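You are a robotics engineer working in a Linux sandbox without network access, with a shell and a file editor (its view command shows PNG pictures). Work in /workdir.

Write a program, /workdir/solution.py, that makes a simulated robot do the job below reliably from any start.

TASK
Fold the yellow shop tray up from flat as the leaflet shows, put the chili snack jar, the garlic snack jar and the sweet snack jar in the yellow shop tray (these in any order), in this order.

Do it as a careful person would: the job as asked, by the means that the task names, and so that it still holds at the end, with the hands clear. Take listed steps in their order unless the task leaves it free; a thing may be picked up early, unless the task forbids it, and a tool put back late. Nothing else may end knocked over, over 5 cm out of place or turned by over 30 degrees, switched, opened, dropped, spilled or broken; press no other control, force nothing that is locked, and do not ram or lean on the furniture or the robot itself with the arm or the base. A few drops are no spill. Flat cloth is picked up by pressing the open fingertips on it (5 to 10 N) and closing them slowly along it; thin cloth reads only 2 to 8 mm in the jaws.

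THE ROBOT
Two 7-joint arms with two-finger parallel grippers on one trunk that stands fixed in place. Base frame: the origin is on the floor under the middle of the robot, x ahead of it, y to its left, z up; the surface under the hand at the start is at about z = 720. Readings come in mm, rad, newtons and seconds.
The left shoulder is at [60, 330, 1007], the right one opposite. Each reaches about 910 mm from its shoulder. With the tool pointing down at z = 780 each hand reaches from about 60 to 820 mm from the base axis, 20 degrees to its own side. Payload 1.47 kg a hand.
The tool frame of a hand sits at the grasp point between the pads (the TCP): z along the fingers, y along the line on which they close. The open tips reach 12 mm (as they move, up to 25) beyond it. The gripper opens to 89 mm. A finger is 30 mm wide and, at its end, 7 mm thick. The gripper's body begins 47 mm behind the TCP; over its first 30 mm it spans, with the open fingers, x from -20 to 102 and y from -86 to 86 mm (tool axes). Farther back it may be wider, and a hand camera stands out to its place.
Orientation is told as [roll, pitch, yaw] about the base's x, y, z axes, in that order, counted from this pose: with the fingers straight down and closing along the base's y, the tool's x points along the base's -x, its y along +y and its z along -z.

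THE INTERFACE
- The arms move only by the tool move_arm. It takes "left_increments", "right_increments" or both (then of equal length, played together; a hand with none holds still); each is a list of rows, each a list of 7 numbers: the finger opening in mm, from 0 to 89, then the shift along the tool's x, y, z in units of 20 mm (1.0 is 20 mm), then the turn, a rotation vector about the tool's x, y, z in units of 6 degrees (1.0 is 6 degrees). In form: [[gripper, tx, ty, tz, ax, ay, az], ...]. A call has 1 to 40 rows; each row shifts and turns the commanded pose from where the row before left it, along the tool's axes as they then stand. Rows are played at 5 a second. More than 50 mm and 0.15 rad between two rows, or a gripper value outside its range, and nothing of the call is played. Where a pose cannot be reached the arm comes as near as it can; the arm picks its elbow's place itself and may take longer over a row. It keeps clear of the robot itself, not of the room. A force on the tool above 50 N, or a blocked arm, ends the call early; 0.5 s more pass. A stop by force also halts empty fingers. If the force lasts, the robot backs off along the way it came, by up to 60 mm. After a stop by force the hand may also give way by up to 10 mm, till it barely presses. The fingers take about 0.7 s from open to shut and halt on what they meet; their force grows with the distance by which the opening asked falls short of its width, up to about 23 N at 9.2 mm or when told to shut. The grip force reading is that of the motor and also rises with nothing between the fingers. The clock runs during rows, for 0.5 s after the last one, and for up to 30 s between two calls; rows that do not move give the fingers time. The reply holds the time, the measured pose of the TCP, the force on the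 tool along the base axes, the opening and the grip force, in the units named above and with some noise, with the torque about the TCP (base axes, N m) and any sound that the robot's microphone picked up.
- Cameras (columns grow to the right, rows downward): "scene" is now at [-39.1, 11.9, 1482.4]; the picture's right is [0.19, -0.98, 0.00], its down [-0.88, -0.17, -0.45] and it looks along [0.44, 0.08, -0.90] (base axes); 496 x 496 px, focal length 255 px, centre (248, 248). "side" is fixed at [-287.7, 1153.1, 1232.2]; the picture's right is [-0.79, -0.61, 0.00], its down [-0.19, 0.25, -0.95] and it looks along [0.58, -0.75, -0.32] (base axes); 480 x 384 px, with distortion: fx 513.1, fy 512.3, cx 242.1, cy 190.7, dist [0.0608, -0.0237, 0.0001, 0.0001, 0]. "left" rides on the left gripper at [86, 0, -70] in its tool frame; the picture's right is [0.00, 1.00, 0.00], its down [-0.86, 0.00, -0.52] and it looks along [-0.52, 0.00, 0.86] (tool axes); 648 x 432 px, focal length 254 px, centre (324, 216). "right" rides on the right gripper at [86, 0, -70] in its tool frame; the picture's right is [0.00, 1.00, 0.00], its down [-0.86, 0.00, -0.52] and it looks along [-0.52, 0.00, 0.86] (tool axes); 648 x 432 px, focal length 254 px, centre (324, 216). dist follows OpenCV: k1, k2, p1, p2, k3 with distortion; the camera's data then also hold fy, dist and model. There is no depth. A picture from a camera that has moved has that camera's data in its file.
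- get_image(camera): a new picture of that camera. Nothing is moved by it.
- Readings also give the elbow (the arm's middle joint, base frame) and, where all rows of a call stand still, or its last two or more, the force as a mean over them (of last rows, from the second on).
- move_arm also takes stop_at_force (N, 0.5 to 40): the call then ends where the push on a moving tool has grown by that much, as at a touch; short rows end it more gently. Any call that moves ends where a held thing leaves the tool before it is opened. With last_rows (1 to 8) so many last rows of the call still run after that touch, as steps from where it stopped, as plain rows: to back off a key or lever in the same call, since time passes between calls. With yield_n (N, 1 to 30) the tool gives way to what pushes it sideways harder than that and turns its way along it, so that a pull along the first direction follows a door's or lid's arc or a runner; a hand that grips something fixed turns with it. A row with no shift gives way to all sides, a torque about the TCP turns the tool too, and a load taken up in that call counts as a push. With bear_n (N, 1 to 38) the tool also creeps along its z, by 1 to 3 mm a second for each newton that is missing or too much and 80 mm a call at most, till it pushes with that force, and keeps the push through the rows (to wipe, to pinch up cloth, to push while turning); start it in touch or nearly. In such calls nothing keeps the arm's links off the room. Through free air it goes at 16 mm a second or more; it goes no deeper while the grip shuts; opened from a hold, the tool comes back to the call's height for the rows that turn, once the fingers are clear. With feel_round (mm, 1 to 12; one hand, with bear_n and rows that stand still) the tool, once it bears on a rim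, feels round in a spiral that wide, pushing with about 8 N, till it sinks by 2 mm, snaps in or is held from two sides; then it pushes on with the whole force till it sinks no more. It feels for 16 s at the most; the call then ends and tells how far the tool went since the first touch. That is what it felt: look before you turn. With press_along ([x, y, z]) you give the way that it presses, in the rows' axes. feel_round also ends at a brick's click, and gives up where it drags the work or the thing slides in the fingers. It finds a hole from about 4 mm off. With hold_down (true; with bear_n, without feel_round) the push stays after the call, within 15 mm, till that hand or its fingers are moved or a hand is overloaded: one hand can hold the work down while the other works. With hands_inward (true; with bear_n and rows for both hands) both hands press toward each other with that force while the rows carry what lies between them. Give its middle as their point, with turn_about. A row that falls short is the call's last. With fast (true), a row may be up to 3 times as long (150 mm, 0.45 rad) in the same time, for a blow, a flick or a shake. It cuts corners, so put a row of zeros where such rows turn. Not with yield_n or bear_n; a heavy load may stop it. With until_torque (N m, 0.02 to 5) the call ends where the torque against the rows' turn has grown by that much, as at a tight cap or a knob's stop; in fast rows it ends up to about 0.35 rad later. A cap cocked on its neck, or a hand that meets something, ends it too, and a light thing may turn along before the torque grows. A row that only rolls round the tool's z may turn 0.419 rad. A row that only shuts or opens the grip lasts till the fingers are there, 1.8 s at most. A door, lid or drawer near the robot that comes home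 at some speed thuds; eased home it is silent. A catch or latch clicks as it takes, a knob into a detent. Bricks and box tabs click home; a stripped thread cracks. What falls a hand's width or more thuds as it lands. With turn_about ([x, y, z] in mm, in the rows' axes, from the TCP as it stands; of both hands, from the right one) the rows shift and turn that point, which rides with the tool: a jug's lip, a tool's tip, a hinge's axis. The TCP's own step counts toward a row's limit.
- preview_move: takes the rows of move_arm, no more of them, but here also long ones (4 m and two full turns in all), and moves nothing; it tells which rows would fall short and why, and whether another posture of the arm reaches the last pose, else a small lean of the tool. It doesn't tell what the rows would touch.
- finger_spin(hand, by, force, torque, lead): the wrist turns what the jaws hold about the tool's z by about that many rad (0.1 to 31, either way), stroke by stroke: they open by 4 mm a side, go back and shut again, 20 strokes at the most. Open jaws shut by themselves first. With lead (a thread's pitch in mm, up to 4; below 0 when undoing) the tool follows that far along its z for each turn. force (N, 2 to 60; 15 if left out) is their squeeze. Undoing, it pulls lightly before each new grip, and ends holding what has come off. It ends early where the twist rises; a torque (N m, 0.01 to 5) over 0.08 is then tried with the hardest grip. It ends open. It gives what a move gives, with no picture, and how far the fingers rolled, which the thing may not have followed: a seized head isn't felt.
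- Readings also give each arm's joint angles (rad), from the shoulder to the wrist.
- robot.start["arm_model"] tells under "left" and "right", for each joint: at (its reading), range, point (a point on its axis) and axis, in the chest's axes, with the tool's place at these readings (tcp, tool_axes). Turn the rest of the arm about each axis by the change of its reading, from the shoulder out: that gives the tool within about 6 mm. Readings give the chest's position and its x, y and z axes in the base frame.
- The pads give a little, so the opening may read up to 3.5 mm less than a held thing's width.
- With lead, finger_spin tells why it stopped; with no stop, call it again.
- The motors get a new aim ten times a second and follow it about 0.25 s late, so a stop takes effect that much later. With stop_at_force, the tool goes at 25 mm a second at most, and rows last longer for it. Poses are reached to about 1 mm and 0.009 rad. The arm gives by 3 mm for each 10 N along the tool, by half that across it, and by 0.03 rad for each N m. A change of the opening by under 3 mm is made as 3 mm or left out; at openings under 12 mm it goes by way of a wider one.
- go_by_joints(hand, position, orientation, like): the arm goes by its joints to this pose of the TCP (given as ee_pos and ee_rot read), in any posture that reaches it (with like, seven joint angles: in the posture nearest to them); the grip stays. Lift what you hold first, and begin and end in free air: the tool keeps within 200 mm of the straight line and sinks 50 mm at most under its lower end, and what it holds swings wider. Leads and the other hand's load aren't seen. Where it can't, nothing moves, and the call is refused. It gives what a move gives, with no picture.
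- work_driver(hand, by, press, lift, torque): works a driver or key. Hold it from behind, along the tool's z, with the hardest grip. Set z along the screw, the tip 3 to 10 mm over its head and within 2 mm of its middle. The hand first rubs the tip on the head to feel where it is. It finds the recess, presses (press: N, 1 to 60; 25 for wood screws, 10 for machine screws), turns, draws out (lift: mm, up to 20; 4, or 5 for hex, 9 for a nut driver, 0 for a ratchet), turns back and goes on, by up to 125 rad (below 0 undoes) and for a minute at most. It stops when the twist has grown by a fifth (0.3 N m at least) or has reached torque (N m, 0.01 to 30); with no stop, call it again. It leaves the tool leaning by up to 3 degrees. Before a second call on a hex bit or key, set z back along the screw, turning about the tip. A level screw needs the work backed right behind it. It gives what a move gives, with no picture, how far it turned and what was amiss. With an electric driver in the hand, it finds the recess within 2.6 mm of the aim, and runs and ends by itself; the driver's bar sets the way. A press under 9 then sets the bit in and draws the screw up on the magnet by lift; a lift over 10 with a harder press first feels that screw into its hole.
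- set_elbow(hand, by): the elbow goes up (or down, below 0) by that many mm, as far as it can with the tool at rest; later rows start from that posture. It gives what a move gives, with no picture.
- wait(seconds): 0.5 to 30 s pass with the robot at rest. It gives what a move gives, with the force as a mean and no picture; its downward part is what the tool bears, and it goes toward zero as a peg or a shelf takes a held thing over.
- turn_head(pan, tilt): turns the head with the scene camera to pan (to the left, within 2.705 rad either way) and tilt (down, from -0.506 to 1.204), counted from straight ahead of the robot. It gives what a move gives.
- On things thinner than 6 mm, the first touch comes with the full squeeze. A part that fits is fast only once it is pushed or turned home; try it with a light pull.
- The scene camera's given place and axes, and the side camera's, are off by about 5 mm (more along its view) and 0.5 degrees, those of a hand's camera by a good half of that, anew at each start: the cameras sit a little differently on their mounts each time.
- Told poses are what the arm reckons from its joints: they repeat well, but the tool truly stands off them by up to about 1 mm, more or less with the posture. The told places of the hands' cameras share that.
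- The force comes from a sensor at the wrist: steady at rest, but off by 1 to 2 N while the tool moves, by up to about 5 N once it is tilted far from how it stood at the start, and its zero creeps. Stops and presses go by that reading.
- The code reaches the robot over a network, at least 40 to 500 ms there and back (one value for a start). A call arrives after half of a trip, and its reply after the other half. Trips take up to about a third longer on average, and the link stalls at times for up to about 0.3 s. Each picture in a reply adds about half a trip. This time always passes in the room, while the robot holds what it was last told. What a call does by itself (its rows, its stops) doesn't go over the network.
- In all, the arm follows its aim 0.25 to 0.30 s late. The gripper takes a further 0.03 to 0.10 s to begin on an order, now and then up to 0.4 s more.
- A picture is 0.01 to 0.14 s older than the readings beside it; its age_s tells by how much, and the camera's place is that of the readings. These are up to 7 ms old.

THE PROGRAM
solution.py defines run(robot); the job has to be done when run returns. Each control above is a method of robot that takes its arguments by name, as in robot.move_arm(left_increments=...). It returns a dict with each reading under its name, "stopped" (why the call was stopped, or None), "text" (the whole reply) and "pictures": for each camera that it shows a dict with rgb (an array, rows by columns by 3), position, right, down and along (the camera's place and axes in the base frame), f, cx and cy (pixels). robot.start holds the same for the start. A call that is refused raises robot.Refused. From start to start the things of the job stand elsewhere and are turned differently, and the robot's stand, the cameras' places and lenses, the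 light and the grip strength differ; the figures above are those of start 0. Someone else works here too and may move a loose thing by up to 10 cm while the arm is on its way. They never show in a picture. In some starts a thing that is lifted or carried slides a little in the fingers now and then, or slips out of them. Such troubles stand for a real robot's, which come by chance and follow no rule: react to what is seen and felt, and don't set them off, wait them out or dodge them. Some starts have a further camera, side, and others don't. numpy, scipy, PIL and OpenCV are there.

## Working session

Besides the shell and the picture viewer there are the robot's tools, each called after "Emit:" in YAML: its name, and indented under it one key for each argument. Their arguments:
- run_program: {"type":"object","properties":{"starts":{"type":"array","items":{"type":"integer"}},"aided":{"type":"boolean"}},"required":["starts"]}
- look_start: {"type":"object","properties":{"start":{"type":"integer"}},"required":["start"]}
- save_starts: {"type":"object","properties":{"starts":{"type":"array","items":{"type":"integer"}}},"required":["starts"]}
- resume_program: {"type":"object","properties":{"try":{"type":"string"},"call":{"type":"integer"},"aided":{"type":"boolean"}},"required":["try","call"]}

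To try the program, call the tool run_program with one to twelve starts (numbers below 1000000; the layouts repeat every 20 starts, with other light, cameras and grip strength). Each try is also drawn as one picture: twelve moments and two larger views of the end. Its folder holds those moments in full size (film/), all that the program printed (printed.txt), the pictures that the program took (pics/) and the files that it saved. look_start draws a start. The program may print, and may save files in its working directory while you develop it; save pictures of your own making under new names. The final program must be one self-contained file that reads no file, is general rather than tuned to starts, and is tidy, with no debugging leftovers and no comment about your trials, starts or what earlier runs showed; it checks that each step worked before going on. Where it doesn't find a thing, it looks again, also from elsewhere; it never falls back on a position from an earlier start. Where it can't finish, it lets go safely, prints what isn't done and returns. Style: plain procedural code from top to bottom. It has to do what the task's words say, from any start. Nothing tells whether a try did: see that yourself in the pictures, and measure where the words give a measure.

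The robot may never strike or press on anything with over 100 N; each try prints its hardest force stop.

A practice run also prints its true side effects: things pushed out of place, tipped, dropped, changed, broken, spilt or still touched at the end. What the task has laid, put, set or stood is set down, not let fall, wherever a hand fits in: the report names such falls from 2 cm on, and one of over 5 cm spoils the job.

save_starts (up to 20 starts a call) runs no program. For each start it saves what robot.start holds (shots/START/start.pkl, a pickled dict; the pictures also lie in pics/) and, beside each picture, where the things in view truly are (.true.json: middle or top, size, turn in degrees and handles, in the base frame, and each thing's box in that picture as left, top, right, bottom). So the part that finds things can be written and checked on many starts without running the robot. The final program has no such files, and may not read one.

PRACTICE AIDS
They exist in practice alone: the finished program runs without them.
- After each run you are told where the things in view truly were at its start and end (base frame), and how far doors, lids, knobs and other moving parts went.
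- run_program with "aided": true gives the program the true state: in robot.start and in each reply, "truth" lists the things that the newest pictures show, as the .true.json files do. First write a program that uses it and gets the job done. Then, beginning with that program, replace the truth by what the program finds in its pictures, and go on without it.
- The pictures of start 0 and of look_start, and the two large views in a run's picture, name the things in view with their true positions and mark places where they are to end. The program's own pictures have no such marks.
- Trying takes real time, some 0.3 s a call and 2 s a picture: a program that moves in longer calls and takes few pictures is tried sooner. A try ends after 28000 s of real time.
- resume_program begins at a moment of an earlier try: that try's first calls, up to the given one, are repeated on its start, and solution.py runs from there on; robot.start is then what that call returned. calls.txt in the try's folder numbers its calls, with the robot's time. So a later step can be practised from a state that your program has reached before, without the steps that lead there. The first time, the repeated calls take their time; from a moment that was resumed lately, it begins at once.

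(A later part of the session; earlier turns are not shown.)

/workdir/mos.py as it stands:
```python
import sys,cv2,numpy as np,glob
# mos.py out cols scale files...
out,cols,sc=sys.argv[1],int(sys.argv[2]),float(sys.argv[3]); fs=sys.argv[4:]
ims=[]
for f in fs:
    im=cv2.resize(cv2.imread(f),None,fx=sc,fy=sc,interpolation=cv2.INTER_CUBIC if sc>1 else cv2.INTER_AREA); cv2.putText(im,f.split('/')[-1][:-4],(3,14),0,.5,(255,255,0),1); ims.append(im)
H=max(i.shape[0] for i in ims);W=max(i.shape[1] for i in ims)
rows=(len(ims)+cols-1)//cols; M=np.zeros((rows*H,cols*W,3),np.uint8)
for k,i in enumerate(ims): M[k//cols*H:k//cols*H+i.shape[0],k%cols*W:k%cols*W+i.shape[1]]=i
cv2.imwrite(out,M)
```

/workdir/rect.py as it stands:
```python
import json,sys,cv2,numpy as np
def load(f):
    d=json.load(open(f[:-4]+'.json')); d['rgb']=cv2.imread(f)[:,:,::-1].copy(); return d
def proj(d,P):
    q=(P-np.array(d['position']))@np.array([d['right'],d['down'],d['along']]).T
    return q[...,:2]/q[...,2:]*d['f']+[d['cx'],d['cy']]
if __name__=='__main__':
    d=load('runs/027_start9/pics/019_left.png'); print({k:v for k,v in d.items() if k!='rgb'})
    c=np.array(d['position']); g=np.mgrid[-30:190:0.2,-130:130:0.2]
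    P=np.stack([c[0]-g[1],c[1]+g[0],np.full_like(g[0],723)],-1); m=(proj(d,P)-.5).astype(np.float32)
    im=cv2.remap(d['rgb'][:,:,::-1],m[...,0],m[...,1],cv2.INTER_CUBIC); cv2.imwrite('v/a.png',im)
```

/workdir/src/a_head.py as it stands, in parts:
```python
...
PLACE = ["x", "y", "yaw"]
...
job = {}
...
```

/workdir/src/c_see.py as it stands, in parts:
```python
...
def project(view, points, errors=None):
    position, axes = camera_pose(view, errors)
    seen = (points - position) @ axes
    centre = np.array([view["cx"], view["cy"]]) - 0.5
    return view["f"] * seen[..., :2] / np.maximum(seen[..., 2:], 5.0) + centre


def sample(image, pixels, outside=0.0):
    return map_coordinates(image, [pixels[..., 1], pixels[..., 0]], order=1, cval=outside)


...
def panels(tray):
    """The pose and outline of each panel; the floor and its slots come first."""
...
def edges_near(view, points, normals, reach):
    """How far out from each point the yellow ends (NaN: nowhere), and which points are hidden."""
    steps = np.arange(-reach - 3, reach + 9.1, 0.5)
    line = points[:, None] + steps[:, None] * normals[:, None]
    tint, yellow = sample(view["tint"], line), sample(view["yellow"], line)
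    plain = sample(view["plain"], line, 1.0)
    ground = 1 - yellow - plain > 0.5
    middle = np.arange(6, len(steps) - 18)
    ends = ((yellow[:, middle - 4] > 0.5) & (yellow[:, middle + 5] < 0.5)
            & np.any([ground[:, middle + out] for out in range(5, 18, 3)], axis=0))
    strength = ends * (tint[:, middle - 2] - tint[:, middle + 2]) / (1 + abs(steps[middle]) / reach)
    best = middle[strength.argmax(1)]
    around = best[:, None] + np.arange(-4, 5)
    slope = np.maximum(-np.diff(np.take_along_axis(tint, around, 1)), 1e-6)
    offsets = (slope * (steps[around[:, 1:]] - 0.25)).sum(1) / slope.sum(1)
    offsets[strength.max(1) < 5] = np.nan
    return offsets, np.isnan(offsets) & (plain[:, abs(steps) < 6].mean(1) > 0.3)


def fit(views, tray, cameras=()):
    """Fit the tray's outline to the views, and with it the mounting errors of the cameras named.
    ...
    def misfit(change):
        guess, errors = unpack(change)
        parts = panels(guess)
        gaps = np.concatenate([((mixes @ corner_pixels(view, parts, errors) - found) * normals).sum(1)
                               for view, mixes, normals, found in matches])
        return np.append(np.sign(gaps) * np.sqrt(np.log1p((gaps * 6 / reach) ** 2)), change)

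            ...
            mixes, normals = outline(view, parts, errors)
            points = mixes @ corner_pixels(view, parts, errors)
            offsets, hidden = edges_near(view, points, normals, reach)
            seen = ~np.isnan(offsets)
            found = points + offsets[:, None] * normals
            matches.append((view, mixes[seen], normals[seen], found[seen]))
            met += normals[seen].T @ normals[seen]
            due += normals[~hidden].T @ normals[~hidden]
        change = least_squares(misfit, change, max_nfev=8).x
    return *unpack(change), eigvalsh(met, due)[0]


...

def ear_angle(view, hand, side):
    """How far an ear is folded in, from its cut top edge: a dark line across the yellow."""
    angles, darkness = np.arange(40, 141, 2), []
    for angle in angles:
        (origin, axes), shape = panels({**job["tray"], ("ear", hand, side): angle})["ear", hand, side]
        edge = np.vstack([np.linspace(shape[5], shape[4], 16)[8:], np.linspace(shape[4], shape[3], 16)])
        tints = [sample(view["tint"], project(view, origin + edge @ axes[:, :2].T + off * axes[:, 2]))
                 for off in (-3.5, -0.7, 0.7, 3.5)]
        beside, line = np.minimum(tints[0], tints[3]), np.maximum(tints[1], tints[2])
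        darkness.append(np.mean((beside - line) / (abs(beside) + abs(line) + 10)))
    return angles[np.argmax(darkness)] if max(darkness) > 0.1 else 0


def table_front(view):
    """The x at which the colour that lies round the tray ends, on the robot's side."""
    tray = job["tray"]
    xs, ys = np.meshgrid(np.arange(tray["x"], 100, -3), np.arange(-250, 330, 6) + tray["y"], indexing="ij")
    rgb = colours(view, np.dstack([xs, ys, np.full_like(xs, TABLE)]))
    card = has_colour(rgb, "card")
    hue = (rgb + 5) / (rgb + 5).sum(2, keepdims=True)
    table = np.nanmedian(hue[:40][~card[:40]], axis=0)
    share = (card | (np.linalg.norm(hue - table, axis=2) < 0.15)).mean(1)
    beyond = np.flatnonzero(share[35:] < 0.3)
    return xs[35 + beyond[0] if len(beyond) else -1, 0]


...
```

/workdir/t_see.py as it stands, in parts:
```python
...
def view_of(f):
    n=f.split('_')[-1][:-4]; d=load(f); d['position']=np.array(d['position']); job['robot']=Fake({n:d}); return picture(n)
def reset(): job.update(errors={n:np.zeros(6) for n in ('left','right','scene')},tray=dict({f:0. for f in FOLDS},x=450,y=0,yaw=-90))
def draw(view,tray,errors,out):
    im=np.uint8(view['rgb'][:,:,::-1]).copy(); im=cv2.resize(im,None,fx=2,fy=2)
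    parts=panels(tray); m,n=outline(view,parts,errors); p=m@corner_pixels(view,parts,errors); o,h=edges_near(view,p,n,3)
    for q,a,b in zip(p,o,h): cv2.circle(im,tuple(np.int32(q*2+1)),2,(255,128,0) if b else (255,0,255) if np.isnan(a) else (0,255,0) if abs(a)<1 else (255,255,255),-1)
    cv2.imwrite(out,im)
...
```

Emit:
run_program:
  starts: [2,16]
  aided: true

```text
start 2: the program ran to its end; ended at 364 s after 200 calls; force stops 0; side effects: none; picture: runs/039_start2/film.png
truly, at the start (base frame, mm): yellow shop tray middle [579.0, 276.0, 721.0], turned -82.0 degrees; chili snack jar middle [660.0, -43.0, 758.0], turned -86.0 degrees; yellow shop tray inside top [583.0, 277.0, 723.0], turned -82.0 degrees; garlic snack jar middle [573.0, -50.0, 758.0], turned -86.0 degrees; sweet snack jar middle [485.0, -56.0, 758.0], turned -86.0 degrees; jar board middle [573.0, -50.0, 726.0], turned -86.0 degrees; yellow shop tray right inner wall middle [606.0, 84.0, 721.0], turned to -0.0 degrees (shut 90.0, open 0.0); yellow shop tray right front ear middle [516.0, 137.0, 721.0], turned to 0.0 degrees (shut 90.0, open 0.0); yellow shop tray right wall top middle [602.0, 113.0, 721.0], turned to -0.0 degrees (shut 90.0, open 0.0); yellow shop tray front wall middle [497.0, 265.0, 721.0], turned to -0.0 degrees (shut 90.0, open 0.0); yellow shop tray right outer wall middle [598.0, 143.0, 721.0], turned to 0.0 degrees (shut 90.0, open 0.0); dish cloth middle [481.0, -351.0, 723.0], its own corners [[544.0, -407.0, 721.0], [545.0, -400.0, 723.0], [542.0, -400.0, 724.0], [539.0, -405.0, 725.0]], 27% lying open; yellow shop tray left front ear middle [480.0, 393.0, 721.0], turned to -0.0 degrees (shut 90.0, open 0.0); food container middle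 [660.0, -340.0, 746.0], turned 94.0 degrees; yellow shop tray right back ear middle [678.0, 159.0, 721.0], turned to -0.0 degrees (shut 90.0, open 0.0); yellow shop tray left outer wall middle [560.0, 410.0, 721.0], turned to 0.0 degrees (shut 90.0, open 0.0)
truly, at the end (base frame, mm): yellow shop tray middle [502.0, 283.0, 721.0], turned -87.0 degrees; chili snack jar middle [660.0, -43.0, 758.0], turned -86.0 degrees; yellow shop tray inside top [506.0, 284.0, 723.0], turned -87.0 degrees; garlic snack jar middle [573.0, -50.0, 758.0], turned -86.0 degrees; sweet snack jar middle [485.0, -56.0, 758.0], turned -86.0 degrees; yellow shop tray left back ear middle [557.0, 416.0, 746.0], turned to -1.1 degrees (shut 90.0, open 0.0); yellow shop tray left outer wall middle [496.0, 418.0, 722.0], turned to 0.0 degrees (shut 90.0, open 0.0); yellow shop tray left wall top middle [494.0, 448.0, 722.0], turned to -0.0 degrees (shut 90.0, open 0.0); yellow shop tray right outer wall middle [508.0, 149.0, 722.0], turned to 0.0 degrees (shut 90.0, open 0.0); yellow shop tray right front ear middle [426.0, 150.0, 722.0], turned to 1.2 degrees (shut 90.0, open 0.0); yellow shop tray left inner wall middle [493.0, 477.0, 722.0], turned to -0.0 degrees (shut 90.0, open 0.0); yellow shop tray right wall top middle [509.0, 119.0, 722.0], turned to 0.5 degrees (shut 90.0, open 0.0); yellow shop tray right back ear middle [569.0, 157.0, 746.0], turned to -1.1 degrees (shut 90.0, open 0.0); yellow shop tray right inner wall middle [510.0, 89.0, 722.0], turned to -0.0 degrees (shut 90.0, open 0.0); yellow shop tray back wall middle [562.0, 286.0, 748.0], turned to 80.8 degrees (shut 90.0, open 0.0); yellow shop tray left front ear middle [414.0, 409.0, 722.0], turned to 0.0 degrees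 (shut 90.0, open 0.0)
truly, parts that move: yellow shop tray right inner wall turns from 90 (shut) to 0 (open) degrees: -0 at the start, -0 to -0 on the way, -0 at the end; yellow shop tray right front ear turns from 90 (shut) to 0 (open) degrees: 0 at the start, 0 to 1.3 on the way, 1.2 at the end; yellow shop tray right wall top turns from 90 (shut) to 0 (open) degrees: -0 at the start, -0 to 0.6 on the way, 0.5 at the end; yellow shop tray front wall turns from 90 (shut) to 0 (open) degrees: -0 at the start, -0 to 0.8 on the way, 0 at the end; yellow shop tray right outer wall turns from 90 (shut) to 0 (open) degrees: 0 at the start, -0.1 to 0 on the way, 0 at the end; yellow shop tray left front ear turns from 90 (shut) to 0 (open) degrees: -0 at the start, -0 to -0 on the way, 0 at the end; yellow shop tray right back ear turns from 90 (shut) to 0 (open) degrees: -0 at the start, -3.3 to -0 on the way, -1.1 at the end; yellow shop tray left outer wall turns from 90 (shut) to 0 (open) degrees: 0 at the start, 0 to 0.1 on the way, 0 at the end
8 r [139.6 -40.1 119.1] F[0.5 0.2 0.2] g44 
FIT 178 fold_wall>hold>hover>look>after_fit lr 0.84 [502.1 283.8 -87.1] err [-0.6  0.7  0.5] wL 81/81
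   m 179 322.1 fold_wall>hold>hover l [ 24.5 -36.3  70.4] F[-0.1  0.1  1. ] g88 
FIT 180 fold_wall>hold>hover>look>after_fit r 0.85 [502.2 283.3 -87.1] err [-0.4  0.1  0.5] wL 81/81
   m 181 324.3 fold_wall>hold l [ 24.8 -36.7   5.8] F[0.2 0.1 1.1] g88 
   m 182 326.8 fold_wall>hold l [ 24.9 -36.2   2.4] F[-2.   2.4 38.8] g90 
FIT 183 fold_wall>hold>look>after_fit r 0.83 [502.3 283.  -87.1] err [-0.3 -0.2  0.5] wL 81/81
   m 184 329.1 fold_wall r [139.5 -82.1 102.1] F[ 0.3 -0.2  0.3] g44 
NOTE 184 fold_wall ['right hand out of reach, approached as far as the arm can: row 3 (row 3: the arm would meet the other arm; short by 12.0 mm and 0.0 rad)']
   m 185 330.7 fold_wall>get_under r [138.1 -79.7  35.9] F[ 0.2 -0.3  0.1] g44 
   m 186 333.1 fold_wall>get_under>touch_down r [138.3 -79.9  27.6] F[ 0.4  0.2 -0.2] g44 
   m 187 335.2 fold_wall>get_under r [138.2 -48.1  29.6] F[ 0.3 -0.1  0.6] g44 
   m 188 338.1 fold_wall>get_under r [138.8 -44.9  29.9] F[-0.2 -0.1  0.3] g44 
   m 189 340.0 fold_wall r [113.9 -45.1  22.3] F[ 0.1 -0.1  0.3] g44 
NOTE 189 fold_wall ['right hand out of reach, approached as far as the arm can: row 6 (row 6: the arm would meet the other arm; short by 6.0 mm and 0.0 rad)']
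   m 191 353.6 fold_wall r [113.9 -45.   22.5] F[0.3 0.2 0.3] g44 
NOTE 191 fold_wall ['right hand out of reach, approached as far as the arm can: row 2 (row 2: the arm would meet the other arm; short by 6.0 mm and 0.017 rad)']
   m 192 354.4 fold_wall>rise r [113.9 -45.   22.5] F[0.  0.1 0.3] g44 
NOTE 192 fold_wall>rise ['right hand out of reach, approached as far as the arm can: row 1 (row 1: the arm would meet the other arm; short by 15.0 mm and 0.0 rad)']
   m 193 356.1 fold_wall>let_up l [ 25.4 -35.7   2.7] F[1.1 0.1 9.7] g89 
   m 194 357.1 fold_wall>let_up l [ 25.3 -34.5   3.8] F[0.2 0.3 1. ] g88 
   m 195 358.1 fold_wall>let_up l [ 25.5 -35.    9.4] F[-0.1  0.2  1.1] g88 
   m 196 359.8 fold_wall>let_up>rise l [ 25.3 -34.5  80.8] F[0.1 0.1 0.8] g88 
   m 197 361.4 fold_wall>stand_by l [140.  -40.5 120.8] F[-0.2  0.   1. ] g88 r [139.7 -41.2 118.8] F[ 0.5  0.1 -0.3] g44 
   m 198 363.3 fold_wall l [140.  -40.2 120.4] F[0.  0.1 0.8] g88 r [139.4 -39.7 119.3] F[0.1 0.1 0.5] g44 
FIT 200 fold_wall>look>after_fit lr 0.83 [501.3 283.9 -87.1] err [-0.6  0.5  0.3] wL 81/81
TROUBLE a long wall does not stay up
END 363.3 0

start 16: the program ran to its end; ended at 271 s after 127 calls; force stops 0; side effects: shop tray is still touched; picture: runs/039_start16/film.png
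truly, at the start (base frame, mm): yellow shop tray middle [472.0, 258.0, 721.0], turned -122.0 degrees; chili snack jar middle [562.0, -80.0, 758.0], turned -89.0 degrees; yellow shop tray inside top [475.0, 256.0, 723.0], turned -122.0 degrees; garlic snack jar middle [474.0, -82.0, 758.0], turned -89.0 degrees; sweet snack jar middle [386.0, -84.0, 758.0], turned -89.0 degrees; yellow shop tray front wall middle [402.0, 303.0, 721.0], turned to -0.0 degrees (shut 90.0, open 0.0); yellow shop tray back wall middle [542.0, 214.0, 721.0], turned to -0.0 degrees (shut 90.0, open 0.0); yellow shop tray left outer wall middle [544.0, 372.0, 721.0], turned to 0.0 degrees (shut 90.0, open 0.0); yellow shop tray left front ear middle [472.0, 411.0, 721.0], turned to -0.0 degrees (shut 90.0, open 0.0); yellow shop tray left wall top middle [560.0, 398.0, 721.0], turned to -0.0 degrees (shut 90.0, open 0.0); yellow shop tray right outer wall middle [400.0, 144.0, 721.0], turned to 0.0 degrees (shut 90.0, open 0.0); yellow shop tray left back ear middle [610.0, 324.0, 721.0], turned to 0.0 degrees (shut 90.0, open 0.0); yellow shop tray right front ear middle [334.0, 192.0, 721.0], turned to 0.0 degrees (shut 90.0, open 0.0); jar board middle [474.0, -82.0, 726.0], turned -89.0 degrees; yellow shop tray right back ear middle [472.0, 105.0, 721.0], turned to -0.0 degrees (shut 90.0, open 0.0); yellow shop tray left inner wall middle [576.0, 422.0, 721.0], turned to -0.0 degrees (shut 90.0, open 0.0)
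truly, at the end (base frame, mm): yellow shop tray middle [418.0, 260.0, 721.0], turned -86.0 degrees; chili snack jar middle [562.0, -80.0, 758.0], turned -89.0 degrees; yellow shop tray inside top [422.0, 260.0, 723.0], turned -86.0 degrees; garlic snack jar middle [474.0, -82.0, 758.0], turned -89.0 degrees; sweet snack jar middle [386.0, -84.0, 758.0], turned -89.0 degrees; yellow shop tray right outer wall middle [428.0, 126.0, 722.0], turned to 0.0 degrees (shut 90.0, open 0.0); yellow shop tray right front ear middle [361.0, 126.0, 744.0], turned to -0.8 degrees (shut 90.0, open 0.0); yellow shop tray front wall middle [350.0, 255.0, 746.0], turned to 64.3 degrees (shut 90.0, open 0.0); yellow shop tray left front ear middle [365.0, 356.0, 755.0], turned to 102.6 degrees (shut 90.0, open 0.0); yellow shop tray right wall top middle [431.0, 96.0, 722.0], turned to 0.2 degrees (shut 90.0, open 0.0); yellow shop tray right back ear middle [494.0, 136.0, 745.0], turned to -1.2 degrees (shut 90.0, open 0.0); yellow shop tray back wall middle [484.0, 265.0, 746.0], turned to 69.3 degrees (shut 90.0, open 0.0); yellow shop tray right inner wall middle [433.0, 67.0, 722.0], turned to -0.0 degrees (shut 90.0, open 0.0); yellow shop tray left back ear middle [453.0, 363.0, 754.0], turned to 102.1 degrees (shut 90.0, open 0.0); yellow shop tray left outer wall middle [407.0, 395.0, 722.0], turned to 0.1 degrees (shut 90.0, open 0.0); yellow shop tray left wall top middle [405.0, 424.0, 722.0], turned to 0.0 degrees (shut 90.0, open 0.0)
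truly, parts that move: yellow shop tray front wall turns from 90 (shut) to 0 (open) degrees: -0 at the start, -0 to 134.7 on the way, 64.3 at the end; yellow shop tray back wall turns from 90 (shut) to 0 (open) degrees: -0 at the start, -0 to 136.6 on the way, 69.3 at the end; yellow shop tray left outer wall turns from 90 (shut) to 0 (open) degrees: 0 at the start, 0 to 0.1 on the way, 0.1 at the end; yellow shop tray left front ear turns from 90 (shut) to 0 (open) degrees: -0 at the start, -0.8 to 172 on the way, 102.6 at the end; yellow shop tray left wall top turns from 90 (shut) to 0 (open) degrees: -0 at the start, -0 to 0.1 on the way, 0 at the end; yellow shop tray right outer wall turns from 90 (shut) to 0 (open) degrees: 0 at the start, 0 to 0.1 on the way, 0 at the end; yellow shop tray left back ear turns from 90 (shut) to 0 (open) degrees: 0 at the start, -4.1 to 172 on the way, 102.1 at the end; yellow shop tray right front ear turns from 90 (shut) to 0 (open) degrees: 0 at the start, -0.8 to 0 on the way, -0.8 at the end
[138.7 -40.  120.2] F[-0.2 -0.1  0.2] g89 r [139.9 -39.4 119.8] F[-0.1 -0.5  0.3] g44 
   m 97 181.2 fold_ears>hold>hover l [138.7 -40.  120.1] F[-0.1  0.   0.1] g89 r [140.8 -39.2 119.8] F[-0.2 -0.6  0.4] g44 
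FIT 99 fold_ears>hold>hover>look>after_fit lr 0.84 [417.2 260.5 -85.5] err [-0.2 -0.4  0. ] wL 80/81 wR 81
   m 100 183.5 fold_ears>hold>hover r [ 70.4 -19.6  70.9] F[-0.2 -0.5  0.4] g30 
FIT 101 fold_ears>hold>hover>look>after_fit l 0.71 [417.  260.8 -85.6] err [-0.4 -0.  -0.1] wL 71/81 wR 82/80
   m 102 185.6 fold_ears>hold r [ 70.7 -20.8   3.8] F[-0.2 -0.5  0.4] g30 
   m 103 188.4 fold_ears>hold r [ 71.8 -20.4  -2.2] F[ 2.5 -2.  28.1] g46 
FIT 104 fold_ears>hold>look>after_fit l 0.69 [417.  261.3 -85.5] err [-0.4  0.1 -0. ] wL 71/81 wR 83/80
   m 105 196.9 fold_ears>bend_ear l [ 68.2 -29.7  25.4] F[-0.4  0.4  0.2] g0 
   m 106 200.5 fold_ears>bend_ear l [136.7 -37.4  75.2] F[-0.4 -0.2  0.2] g0 
   m 107 209.1 fold_ears>bend_ear l [68.3 30.  13.3] F[-0.5 -0.7  0.4] g0 
   m 108 209.9 fold_ears>bend_ear l [68.3 30.  13.3] F[-0.3 -0.8  0.3] g0 
   m 109 213.5 fold_ears>bend_ear l [136.7  38.3  74.5] F[-0.6 -0.1  0.1] g0 
   m 110 214.8 fold_ears l [114.6  55.3  94.4] F[-0.4 -0.4  0. ] g0 
EAR 111 left -1 0 [90.3]
EAR 111 left 1 0 [92.3]
   m 112 223.5 fold_ears>bend_ear l [ 63.3 -34.1  12.9] F[-0.7  0.5  0.1] g0 
   m 113 224.5 fold_ears>bend_ear l [ 63.3 -34.1  12.9] F[-0.6  0.5  0. ] g0 
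   m 114 228.1 fold_ears>bend_ear l [135.7 -37.1  74.9] F[-0.4 -0.3  0.2] g0 
   m 115 236.8 fold_ears>bend_ear l [62.8 34.9 12.4] F[-0.6 -0.8  0.3] g0 CLOSE 4
   m 116 237.8 fold_ears>bend_ear l [62.8 34.9 12.4] F[-0.6 -0.8  0.3] g0 CLOSE 4
   m 117 241.5 fold_ears>bend_ear l [134.7  38.3  74.2] F[-0.5 -0.2  0.1] g0 
   m 118 242.7 fold_ears l [112.6  56.   94.4] F[-0.8 -0.3  0.2] g0 
EAR 119 left -1 0 [98.4]
EAR 119 left 1 0 [99.9]
   m 120 251.5 fold_ears>bend_ear l [ 59.6 -38.8  12.9] F[1.5 2.7 3.5] g0 
   m 121 252.5 fold_ears>bend_ear l [ 59.6 -38.8  12.9] F[1.5 2.8 3.1] g0 
   m 122 256.5 fold_ears>bend_ear l [134.4 -37.1  74.2] F[-0.6 -0.5  0.4] g0 
   m 123 265.1 fold_ears>bend_ear l [59.7 38.1 13.2] F[ 2.3 -3.8  2.3] g0 CLOSE 3
   m 124 266.1 fold_ears>bend_ear l [59.7 38.1 13.2] F[ 2.2 -3.6  2.2] g0 CLOSE 3
   m 125 270.1 fold_ears>bend_ear l [133.7  38.8  74.8] F[-0.6 -0.1  0.4] g0 
   m 126 271.3 fold_ears l [112.2  56.1  94.5] F[-0.7 -0.2  0.6] g0 
EAR 127 left -1 0 [102.1]
EAR 127 left 1 0 [102.6]
TROUBLE an ear does not stay folded in
END 271.3 0
```

```bash
cd /workdir; grep -vE "^   m" runs/039_start16/printed.txt | cut -c1-230 | head -42; grep -E "get_under|fold_wall [lr]" runs/039_start16/printed.txt | cut -c1-130; grep NOTE runs/039_start2/printed.txt | head -3| cut -c1-230;  python mos.py v/a.png 2 1 runs/039_start16/pics/111_left.png runs/039_start2/film/0[456]*.png
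```

```text
FIT 4 survey>search_tray>after_fit s 0.95 [ 456.6  259.  -122.5] err [-15.4   0.8  -0.2] 
LID 4 scene chili 3.9 [565.5 -79.2 791. ] [562.0, -80.0, 758.0]
LID 4 scene garlic 4.6 [476.8 -81.5 791. ] [474.0, -82.0, 758.0]
LID 4 scene sweet 3.2 [384.  -83.2 791. ] [386.0, -84.0, 758.0]
FIT 6 make_room>hover>look>after_fit l 0.88 [ 473.4  260.7 -122.1] err [1.4 2.5 0.2] 
FIT 8 make_room>hover>look>after_fit l 0.90 [ 473.3  260.8 -122.1] err [1.2 2.7 0. ] 
NOTE 12 make_room>rise ['stopped in row 3 (left hand): the held thing left the tool; the commanded pose is now the measured one']
FIT 16 make_room>hover>look>after_fit l 0.90 [ 449.2  261.5 -103.6] err [-0.2  3.1  0.1] 
NOTE 20 make_room>rise ['stopped in row 3 (left hand): the held thing left the tool; the commanded pose is now the measured one']
FIT 24 make_room>hover>look>after_fit l 0.89 [421.2 265.7 -85.3] err [-1.4  2.9  0.2] 
FIT 31 make_room>hover>look>after_fit l 0.90 [417.3 264.1 -86.8] err [-0.7  3.1  0.1] 
FIT 43 calibrate>after_fit lrlrlrs 0.92 [418.  260.9 -87. ] err [-0.2 -0.1 -0.1] 
CAL {'left': array([-0.2, -0.9, -2.8,  0.5, -0.2,  0.2]), 'right': array([ 1.4, -1.9, -7.1, -0. , -0.2, -0.1]), 'scene': array([-1.7, -2.1, 16.6, -0.2,  0.2, -0.2])}
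STEP 43 70.8 fold_wall ('left', -20, (100, -46))
FIT 47 fold_wall>hold>hover>look>after_fit lr 0.88 [417.9 260.9 -87. ] err [-0.2 -0.1 -0.2] 
FIT 49 fold_wall>hold>hover>look>after_fit l 0.79 [418.3 261.  -87. ] err [ 0.2 -0.1 -0.1] 
FIT 52 fold_wall>hold>look>after_fit l 0.78 [418.5 261.2 -87. ] err [ 0.3  0.2 -0.1] 
FIT 70 fold_wall>look>after_fit lr 0.87 [416.5 261.  -86.6] err [ 0.1 -0.2 -0.1] wL 81/81
STEP 70 126.6 fold_wall ('right', 60, (25, -36))
FIT 74 fold_wall>hold>hover>look>after_fit lr 0.83 [416.3 260.8 -86.6] err [-0.1 -0.3 -0.1] wL 81/81
FIT 76 fold_wall>hold>hover>look>after_fit r 0.92 [416.2 260.8 -86.5] err [-0.2 -0.4  0. ] wL 81/81
FIT 79 fold_wall>hold>look>after_fit r 0.92 [416.2 260.9 -86.5] err [-0.2 -0.3  0. ] wL 80/81
FIT 95 fold_wall>look>after_fit lr 0.85 [417.2 260.3 -85.6] err [-0.2 -0.6 -0. ] wL 81/81 wR 81
STEP 95 178.5 fold_ears ('left',)
FIT 99 fold_ears>hold>hover>look>after_fit lr 0.84 [417.2 260.5 -85.5] err [-0.2 -0.4  0. ] wL 80/81 wR 81
FIT 101 fold_ears>hold>hover>look>after_fit l 0.71 [417.  260.8 -85.6] err [-0.4 -0.  -0.1] wL 71/81 wR 82/80
FIT 104 fold_ears>hold>look>after_fit l 0.69 [417.  261.3 -85.5] err [-0.4  0.1 -0. ] wL 71/81 wR 83/80
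EAR 111 left -1 0 [90.3]
EAR 111 left 1 0 [92.3]
EAR 119 left -1 0 [98.4]
EAR 119 left 1 0 [99.9]
EAR 127 left -1 0 [102.1]
EAR 127 left 1 0 [102.6]
TROUBLE an ear does not stay folded in
END 271.3 0
   m 53 85.4 fold_wall l [ -19.7 -135.6   79.8] F[ 0.1 -0.2  0. ] g44 
   m 54 87.0 fold_wall>get_under l [ -20.  -133.8    3.2] F[ 0.1 -0.6  0.3] g44 
   m 55 88.5 fold_wall>get_under>touch_down l [ -20.6 -134.     1.2] F[ 0.1 -0.1  0.3] g44 
   m 56 90.5 fold_wall>get_under l [ -19.5 -124.8    6.2] F[ 0.4 -9.6 -0.9] g44 
   m 57 93.2 fold_wall>get_under l [ -17.5 -121.9    2.5] F[  3.1 -10.2  -1.6] g44 
   m 58 98.6 fold_wall l [-20.4 -37.9  27.3] F[ 0.8 -6.7  3. ] g44 
   m 60 114.5 fold_wall l [-20.7 -97.3  27.4] F[-0.1 -0.3  0.1] g44 
   m 68 126.6 fold_wall l [139.7 -39.9 119.6] F[-0.  -0.1 -0.3] g44 r [140.2 -40.2 121.1] F[-0.5 -0.4  0.2] g89 
   m 80 139.1 fold_wall r [  60.1 -135.4   82.2] F[-0.1 -0.6  0.2] g44 
   m 81 140.8 fold_wall>get_under r [  59.  -134.3    5.2] F[-0.2 -0.4  0.1] g44 
   m 82 142.9 fold_wall>get_under>touch_down r [  59.1 -133.6    0.8] F[-0.3 -0.7  0.2] g44 
   m 83 144.9 fold_wall>get_under r [  58.6 -125.9    1. ] F[ 0.9 -9.4 -0.3] g44 
   m 84 147.9 fold_wall>get_under r [  61.5 -120.2    2.5] F[ 2.1 -7.3 -1. ] g44 
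   m 85 153.4 fold_wall r [ 59.3 -34.7  30. ] F[ 0.4 -5.4  1.4] g44 
   m 87 169.3 fold_wall r [ 61.  -94.9  31.9] F[-0.1 -0.4  0.1] g44 
   m 93 178.5 fold_wall l [138.9 -39.7 120. ] F[-0.1  0.1  0.1] g89 r [140.  -39.  120.4] F[0.2 0.1 0.4] g44 
NOTE 80 fold_wall ['right hand out of reach, approached as far as the arm can: row 2 (row 2: the arm would meet the other arm; short by 15.0 mm and 0.0 rad)']
NOTE 85 fold_wall ['right hand out of reach, approached as far as the arm can: row 5 (row 5: the arm would meet the other arm; short by 5.0 mm and 0.0 rad)']
NOTE 87 fold_wall ['right hand out of reach, approached as far as the arm can: row 2 (row 2: the arm would meet the other arm; short by 5.0 mm and 0.017 rad)'][ WARN:0@0.011] global loadsave.cpp:275 findDecoder imread_('runs/039_start16/pics/111_left.png'): can't open/read file: check file path/integrity
Traceback (most recent call last):
  File "/workdir/mos.py", line 6, in <module>
    im=cv2.resize(cv2.imread(f),None,fx=sc,fy=sc,interpolation=cv2.INTER_CUBIC if sc>1 else cv2.INTER_AREA); cv2.putText(im,f.split('/')[-1][:-4],(3,14),0,.5,(255,255,0),1); ims.append(im)
cv2.error: OpenCV(4.12.0) /io/opencv/modules/imgproc/src/resize.cpp:4208: error: (-215:Assertion failed) !ssize.empty() in function 'resize'
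```

View /workdir/v/a.png

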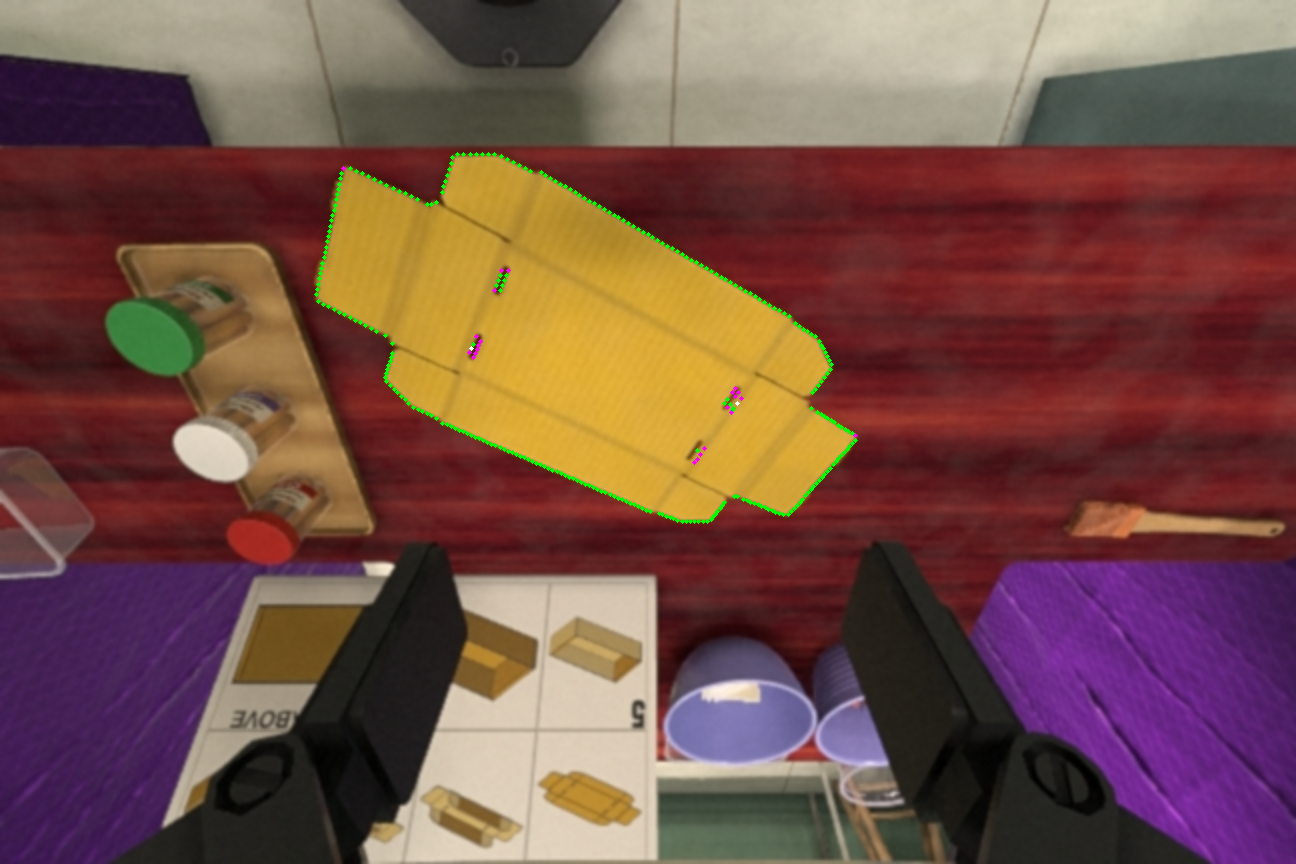

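```bash
cd /workdir; ls runs/039_start16/pics/*.png | xargs -n1 basename | tr '\n' ' '; tail -3 runs/039_start16/calls.txt | cut -c1-80; ls runs/039_start2/film; python mos.py v/a.png 2 1 $(ls runs/039_start16/pics/*left.png | tail -3 | head -1) runs/039_start2/film/0[456]*.png
```

```text
000_left.png 000_right.png 000_scene.png 000_side.png 005_scene.png 008_left.png 010_left.png 018_left.png 020_left.png 028_left.png 030_left.png 037_left.png 039_left.png 045_left.png 046_right.png 049_left.png 050_right.png 053_left.png 054_right.png 055_scene.png 058_left.png 059_right.png 062_left.png 065_left.png 088_left.png 089_right.png 092_left.png 093_right.png 096_right.png 099_right.png 118_left.png 119_right.png 122_left.png 123_right.png 125_left.png 129_left.png 138_left.png 148_left.png 158_left.png 125 270.1 s move_arm
126 271.3 s move_arm
127 271.3 s get_image
00_0s.png
01_12s.png
02_35s.png
03_56s.png
04_78s.png
05_99s.png
06_134s.png
07_164s.png
08_211s.png
09_258s.png
10_322s.png
11_364s.png
```

View /workdir/v/a.png

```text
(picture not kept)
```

```bash
cd /workdir; cat > rp.py <<'EOF'
from t_see import *
def log(run):
    L=pickle.load(open(glob.glob(f'runs/{run}/**/log.pkl',recursive=True)[0],'rb'))
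    calls=[int(l.split()[0]) for l in open(f'runs/{run}/calls.txt') if 'get_image' in l]
    F=[f for f in sorted(glob.glob(f'runs/{run}/pics/*.png')) if '/000_' not in f]
    return L,dict(zip(calls[-len(F):],F))
def show(t): return {k if isinstance(k,str) else ''.join(str(x)[0] for x in k):round(float(a),1) for k,a in t.items() if a}
EOF
python - <<'EOF'
from rp import *
L,F=log('039_start16'); reset()
for e in L:
    if e[0]=='fit' and e[1][0][0]==101:
        job['errors']=e[3]; v=view_of(F[101]); t,er,q=fit([v],e[2]); print(show(t)); draw(v,t,er,'v/1.png'); draw(v,e[2],er,'v/2.png')
    if e[0]=='ear' and e[1]==111:
        job['tray']=e[4]; v=view_of(F[111]); hand,side=e[2:4]
        for w in (71,77):
            job['tray']['wall','left']=job['tray']['wall','right']=w; print(w,ear_angle(v,hand,side))
cv2.imwrite('v/a.png',np.vstack([cv2.imread(f'v/{k}.png')[280:620,400:] for k in (1,2)]))
EOF
```

```text
{'wl': 71.2, 'wr': 81.8, 'x': 417.0, 'y': 260.8, 'yaw': -85.6}
71 0
77 0
71 0
77 0
```

View /workdir/v/a.png

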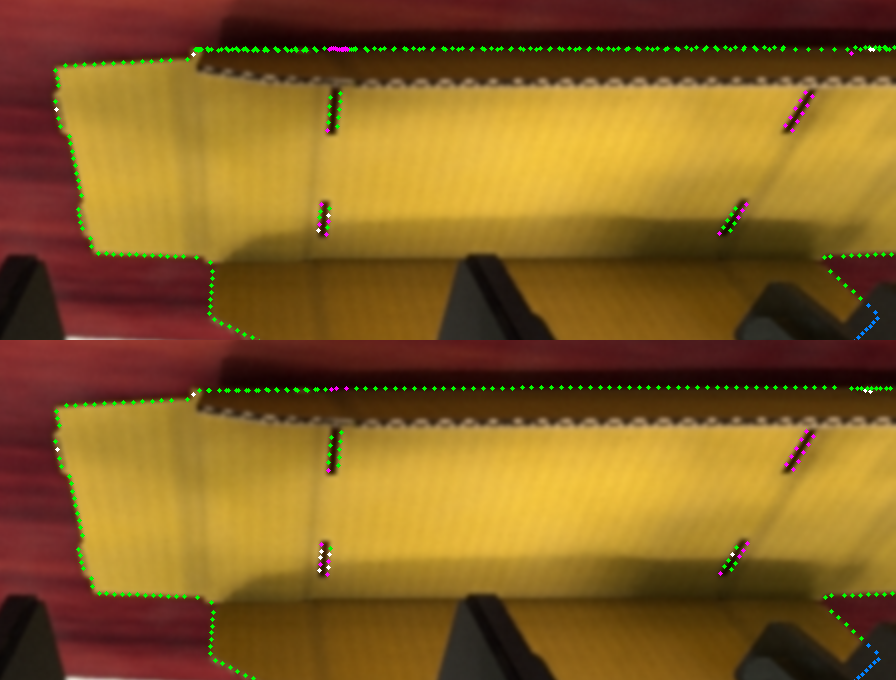

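```bash
cd /workdir; python - <<'EOF'
p='src/c_see.py'; s=open(p).read()
s=s.replace('''    ends = ((yellow[:, middle - 4] > 0.5) & (yellow[:, middle + 5] < 0.5)
            & np.any([ground[:, middle + out] for out in range(5, 18, 3)], axis=0))
    strength = ends * (tint[:, middle - 2] - tint[:, middle + 2]) / (1 + abs(steps[middle]) / reach)
''','''    ends = ((yellow[:, middle - 4] > 0.5) & (yellow[:, middle + 3] < 0.5)
            & np.any([ground[:, middle + out] for out in range(3, 18, 2)], axis=0))
    inside, outside = tint[:, middle - 2], tint[:, middle + 2]
    fall = (inside - outside) / (np.maximum(tint[:, middle - 6], inside).clip(0) + 25)
    strength = ends * fall / (1 + abs(steps[middle]) / reach)
''').replace('strength.max(1) < 5]','strength.max(1) < 0.06]')
open(p,'w').write(s)
EOF
python - <<'EOF'
from rp import *
L,F=log('039_start16'); reset()
for e in L:
    if e[0]=='fit' and e[1][0][0]>45:
        job['errors']=e[3]; t,er,q=fit([view_of(F[c]) for c,_ in e[1]],e[2]); print(e[1],'%.2f'%q,show(t),np.array([t[k] for k in PLACE])-e[4])
    if e[0]=='ear' and e[1]==111:
        job['tray']=e[4]; view=view_of(F[111]); hand,side=e[2:4]; job['tray']['wall','left']=job['tray']['wall','right']=77
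        for angle in (86,90,94):
            (origin, axes), shape = panels({**job["tray"], ("ear", hand, side): angle})["ear", hand, side]
            edge = np.vstack([np.linspace(shape[5], shape[4], 16)[8:], np.linspace(shape[4], shape[3], 16)])
            print(side,angle,np.array([sample(view["tint"], project(view, origin + edge @ axes[:, :2].T + off * axes[:, 2])).mean() for off in range(-6,7)]).round())
EOF
```

```text
[(46, 'left'), (47, 'right')] 0.85 {'x': 417.9, 'y': 260.9, 'yaw': -87.1} [-0.17 -0.11 -0.22]
[(49, 'left')] 0.76 {'x': 418.3, 'y': 261.0, 'yaw': -87.0} [ 0.22 -0.05 -0.14]
[(52, 'left')] 0.78 {'x': 418.5, 'y': 261.2, 'yaw': -87.0} [ 0.27  0.19 -0.12]
[(69, 'left'), (70, 'right')] 0.90 {'wl': 80.9, 'x': 416.5, 'y': 260.9, 'yaw': -86.6} [ 0.1  -0.21 -0.09]
[(73, 'left'), (74, 'right')] 0.87 {'wl': 80.8, 'x': 416.3, 'y': 260.8, 'yaw': -86.6} [-0.12 -0.3  -0.06]
[(76, 'right')] 0.92 {'wl': 80.7, 'x': 416.2, 'y': 260.8, 'yaw': -86.5} [-0.24 -0.36  0.  ]
[(79, 'right')] 0.92 {'wl': 80.3, 'x': 416.2, 'y': 260.9, 'yaw': -86.5} [-0.22 -0.3   0.03]
[(94, 'left'), (95, 'right')] 0.87 {'wl': 81.2, 'wr': 81.5, 'x': 417.2, 'y': 260.3, 'yaw': -85.6} [-0.22 -0.62 -0.03]
[(98, 'left'), (99, 'right')] 0.86 {'wl': 80.4, 'wr': 81.0, 'x': 417.2, 'y': 260.4, 'yaw': -85.5} [-0.21 -0.45  0.  ]
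[(101, 'left')] 0.76 {'wl': 71.2, 'wr': 82.0, 'x': 417.0, 'y': 260.7, 'yaw': -85.6} [-0.43 -0.08 -0.1 ]
[(104, 'left')] 0.71 {'wl': 71.1, 'wr': 82.0, 'x': 417.0, 'y': 261.3, 'yaw': -85.5} [-0.4   0.08 -0.04]
-1 86 [98. 93. 88. 82. 76. 74. 77. 80. 79. 65. 46. 37. 42.]
-1 90 [88. 81. 74. 72. 73. 77. 79. 62. 34. 32. 53. 72. 77.]
-1 94 [74. 72. 72. 72. 67. 53. 40. 46. 63. 73. 76. 78. 80.]
1 86 [42. 41. 39. 37. 35. 34. 41. 62. 80. 81. 69. 54. 41.]
1 90 [38. 35. 33. 33. 40. 56. 75. 83. 71. 46. 30. 31. 38.]
1 94 [33. 35. 40. 53. 69. 76. 64. 41. 32. 36. 41. 46. 49.]
```

```bash
cd /workdir; python - <<'EOF'
p='src/c_see.py'; s=open(p).read()
a=s.index('def ear_angle'); b=s.index('def table_front')
s=s[:a]+'''def ear_angle(view, hand, side):
    """How far an ear is folded in, from its cut top edge: a dark line across the yellow."""
    ear, darkness = ("ear", hand, side), {0: 0.12}
    for angle in range(40, 141, 2):
        (origin, axes), shape = panels({**job["tray"], ear: angle})[ear]
        edge = np.vstack([np.linspace(shape[5], shape[4], 20)[5:], np.linspace(shape[4], shape[3], 20)])
        across = np.arange(-5, 5.1, 0.5)[:, None, None] * axes[:, 2]
        tint = sample(view["tint"], project(view, origin + edge @ axes[:, :2].T + across)).clip(0).mean(1)
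        beside = np.minimum(tint[:-14], tint[14:])
        darkness[angle] = max((beside - tint[7:-7]) / (beside + 5))
    job["score"] = max(darkness.values())
    return max(darkness, key=darkness.get)


'''+s[b:]
s=s.replace('''        change = least_squares(misfit, change, max_nfev=8).x
''','''        # The folds keep their angles until the tray as a whole is in its place.
        weights = np.ones(len(start))
        weights[3:len(free)] = 1 if reach < 10 else 15
        change = least_squares(misfit, change, max_nfev=8).x
''').replace('** 2)), change)','** 2)), weights * change)')
open(p,'w').write(s)
EOF
python - <<'EOF'
from rp import *
L,F=log('039_start16'); reset()
for e in L:
    if e[0]=='fit' and e[1][0][0] in (69,94,101):
        job['errors']=e[3]; t,er,q=fit([view_of(F[c]) for c,_ in e[1]],e[2]); print(e[1],'%.2f'%q,show(t),np.array([t[k] for k in PLACE])-e[4])
for c in (111,119,127):
    view=view_of(F[c]); t.update({('ear','left',s):90 for s in (1,-1)}); t,er,q=fit([view],t); job['tray']=t; print('%.2f'%q,show(t),[(ear_angle(view,'left',s),job['score']) for s in (-1,1)]); draw(view,t,er,f'v/{c}.png')
cv2.imwrite('v/a.png',np.hstack([cv2.imread(f'v/{k}.png')[:520,280:900] for k in (111,127)]))
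EOF
```

```text
[(69, 'left'), (70, 'right')] 0.89 {'wl': 80.9, 'x': 416.5, 'y': 260.9, 'yaw': -86.6} [ 0.11 -0.21 -0.09]
[(94, 'left'), (95, 'right')] 0.87 {'wl': 81.2, 'wr': 81.6, 'x': 417.2, 'y': 260.3, 'yaw': -85.6} [-0.23 -0.62 -0.03]
[(101, 'left')] 0.76 {'wl': 74.2, 'wr': 81.8, 'x': 417.0, 'y': 260.7, 'yaw': -85.6} [-0.38 -0.06 -0.1 ]
0.81 {'wl': 76.2, 'wr': 77.6, 'el-': 90.7, 'el1': 92.7, 'x': 417.3, 'y': 259.0, 'yaw': -85.4} [(90, np.float32(0.5616809)), (92, np.float32(0.3508771))]
0.71 {'wl': 77.1, 'wr': 76.7, 'el-': 90.4, 'el1': 90.7, 'x': 417.8, 'y': 259.5, 'yaw': -85.3} [(98, np.float32(0.5577876)), (100, np.float32(0.33629107))]
0.87 {'wl': 78.2, 'wr': 63.9, 'el-': 91.0, 'el1': 91.3, 'x': 418.0, 'y': 259.7, 'yaw': -85.5} [(104, np.float32(0.47250843)), (102, np.float32(0.300497))]
```

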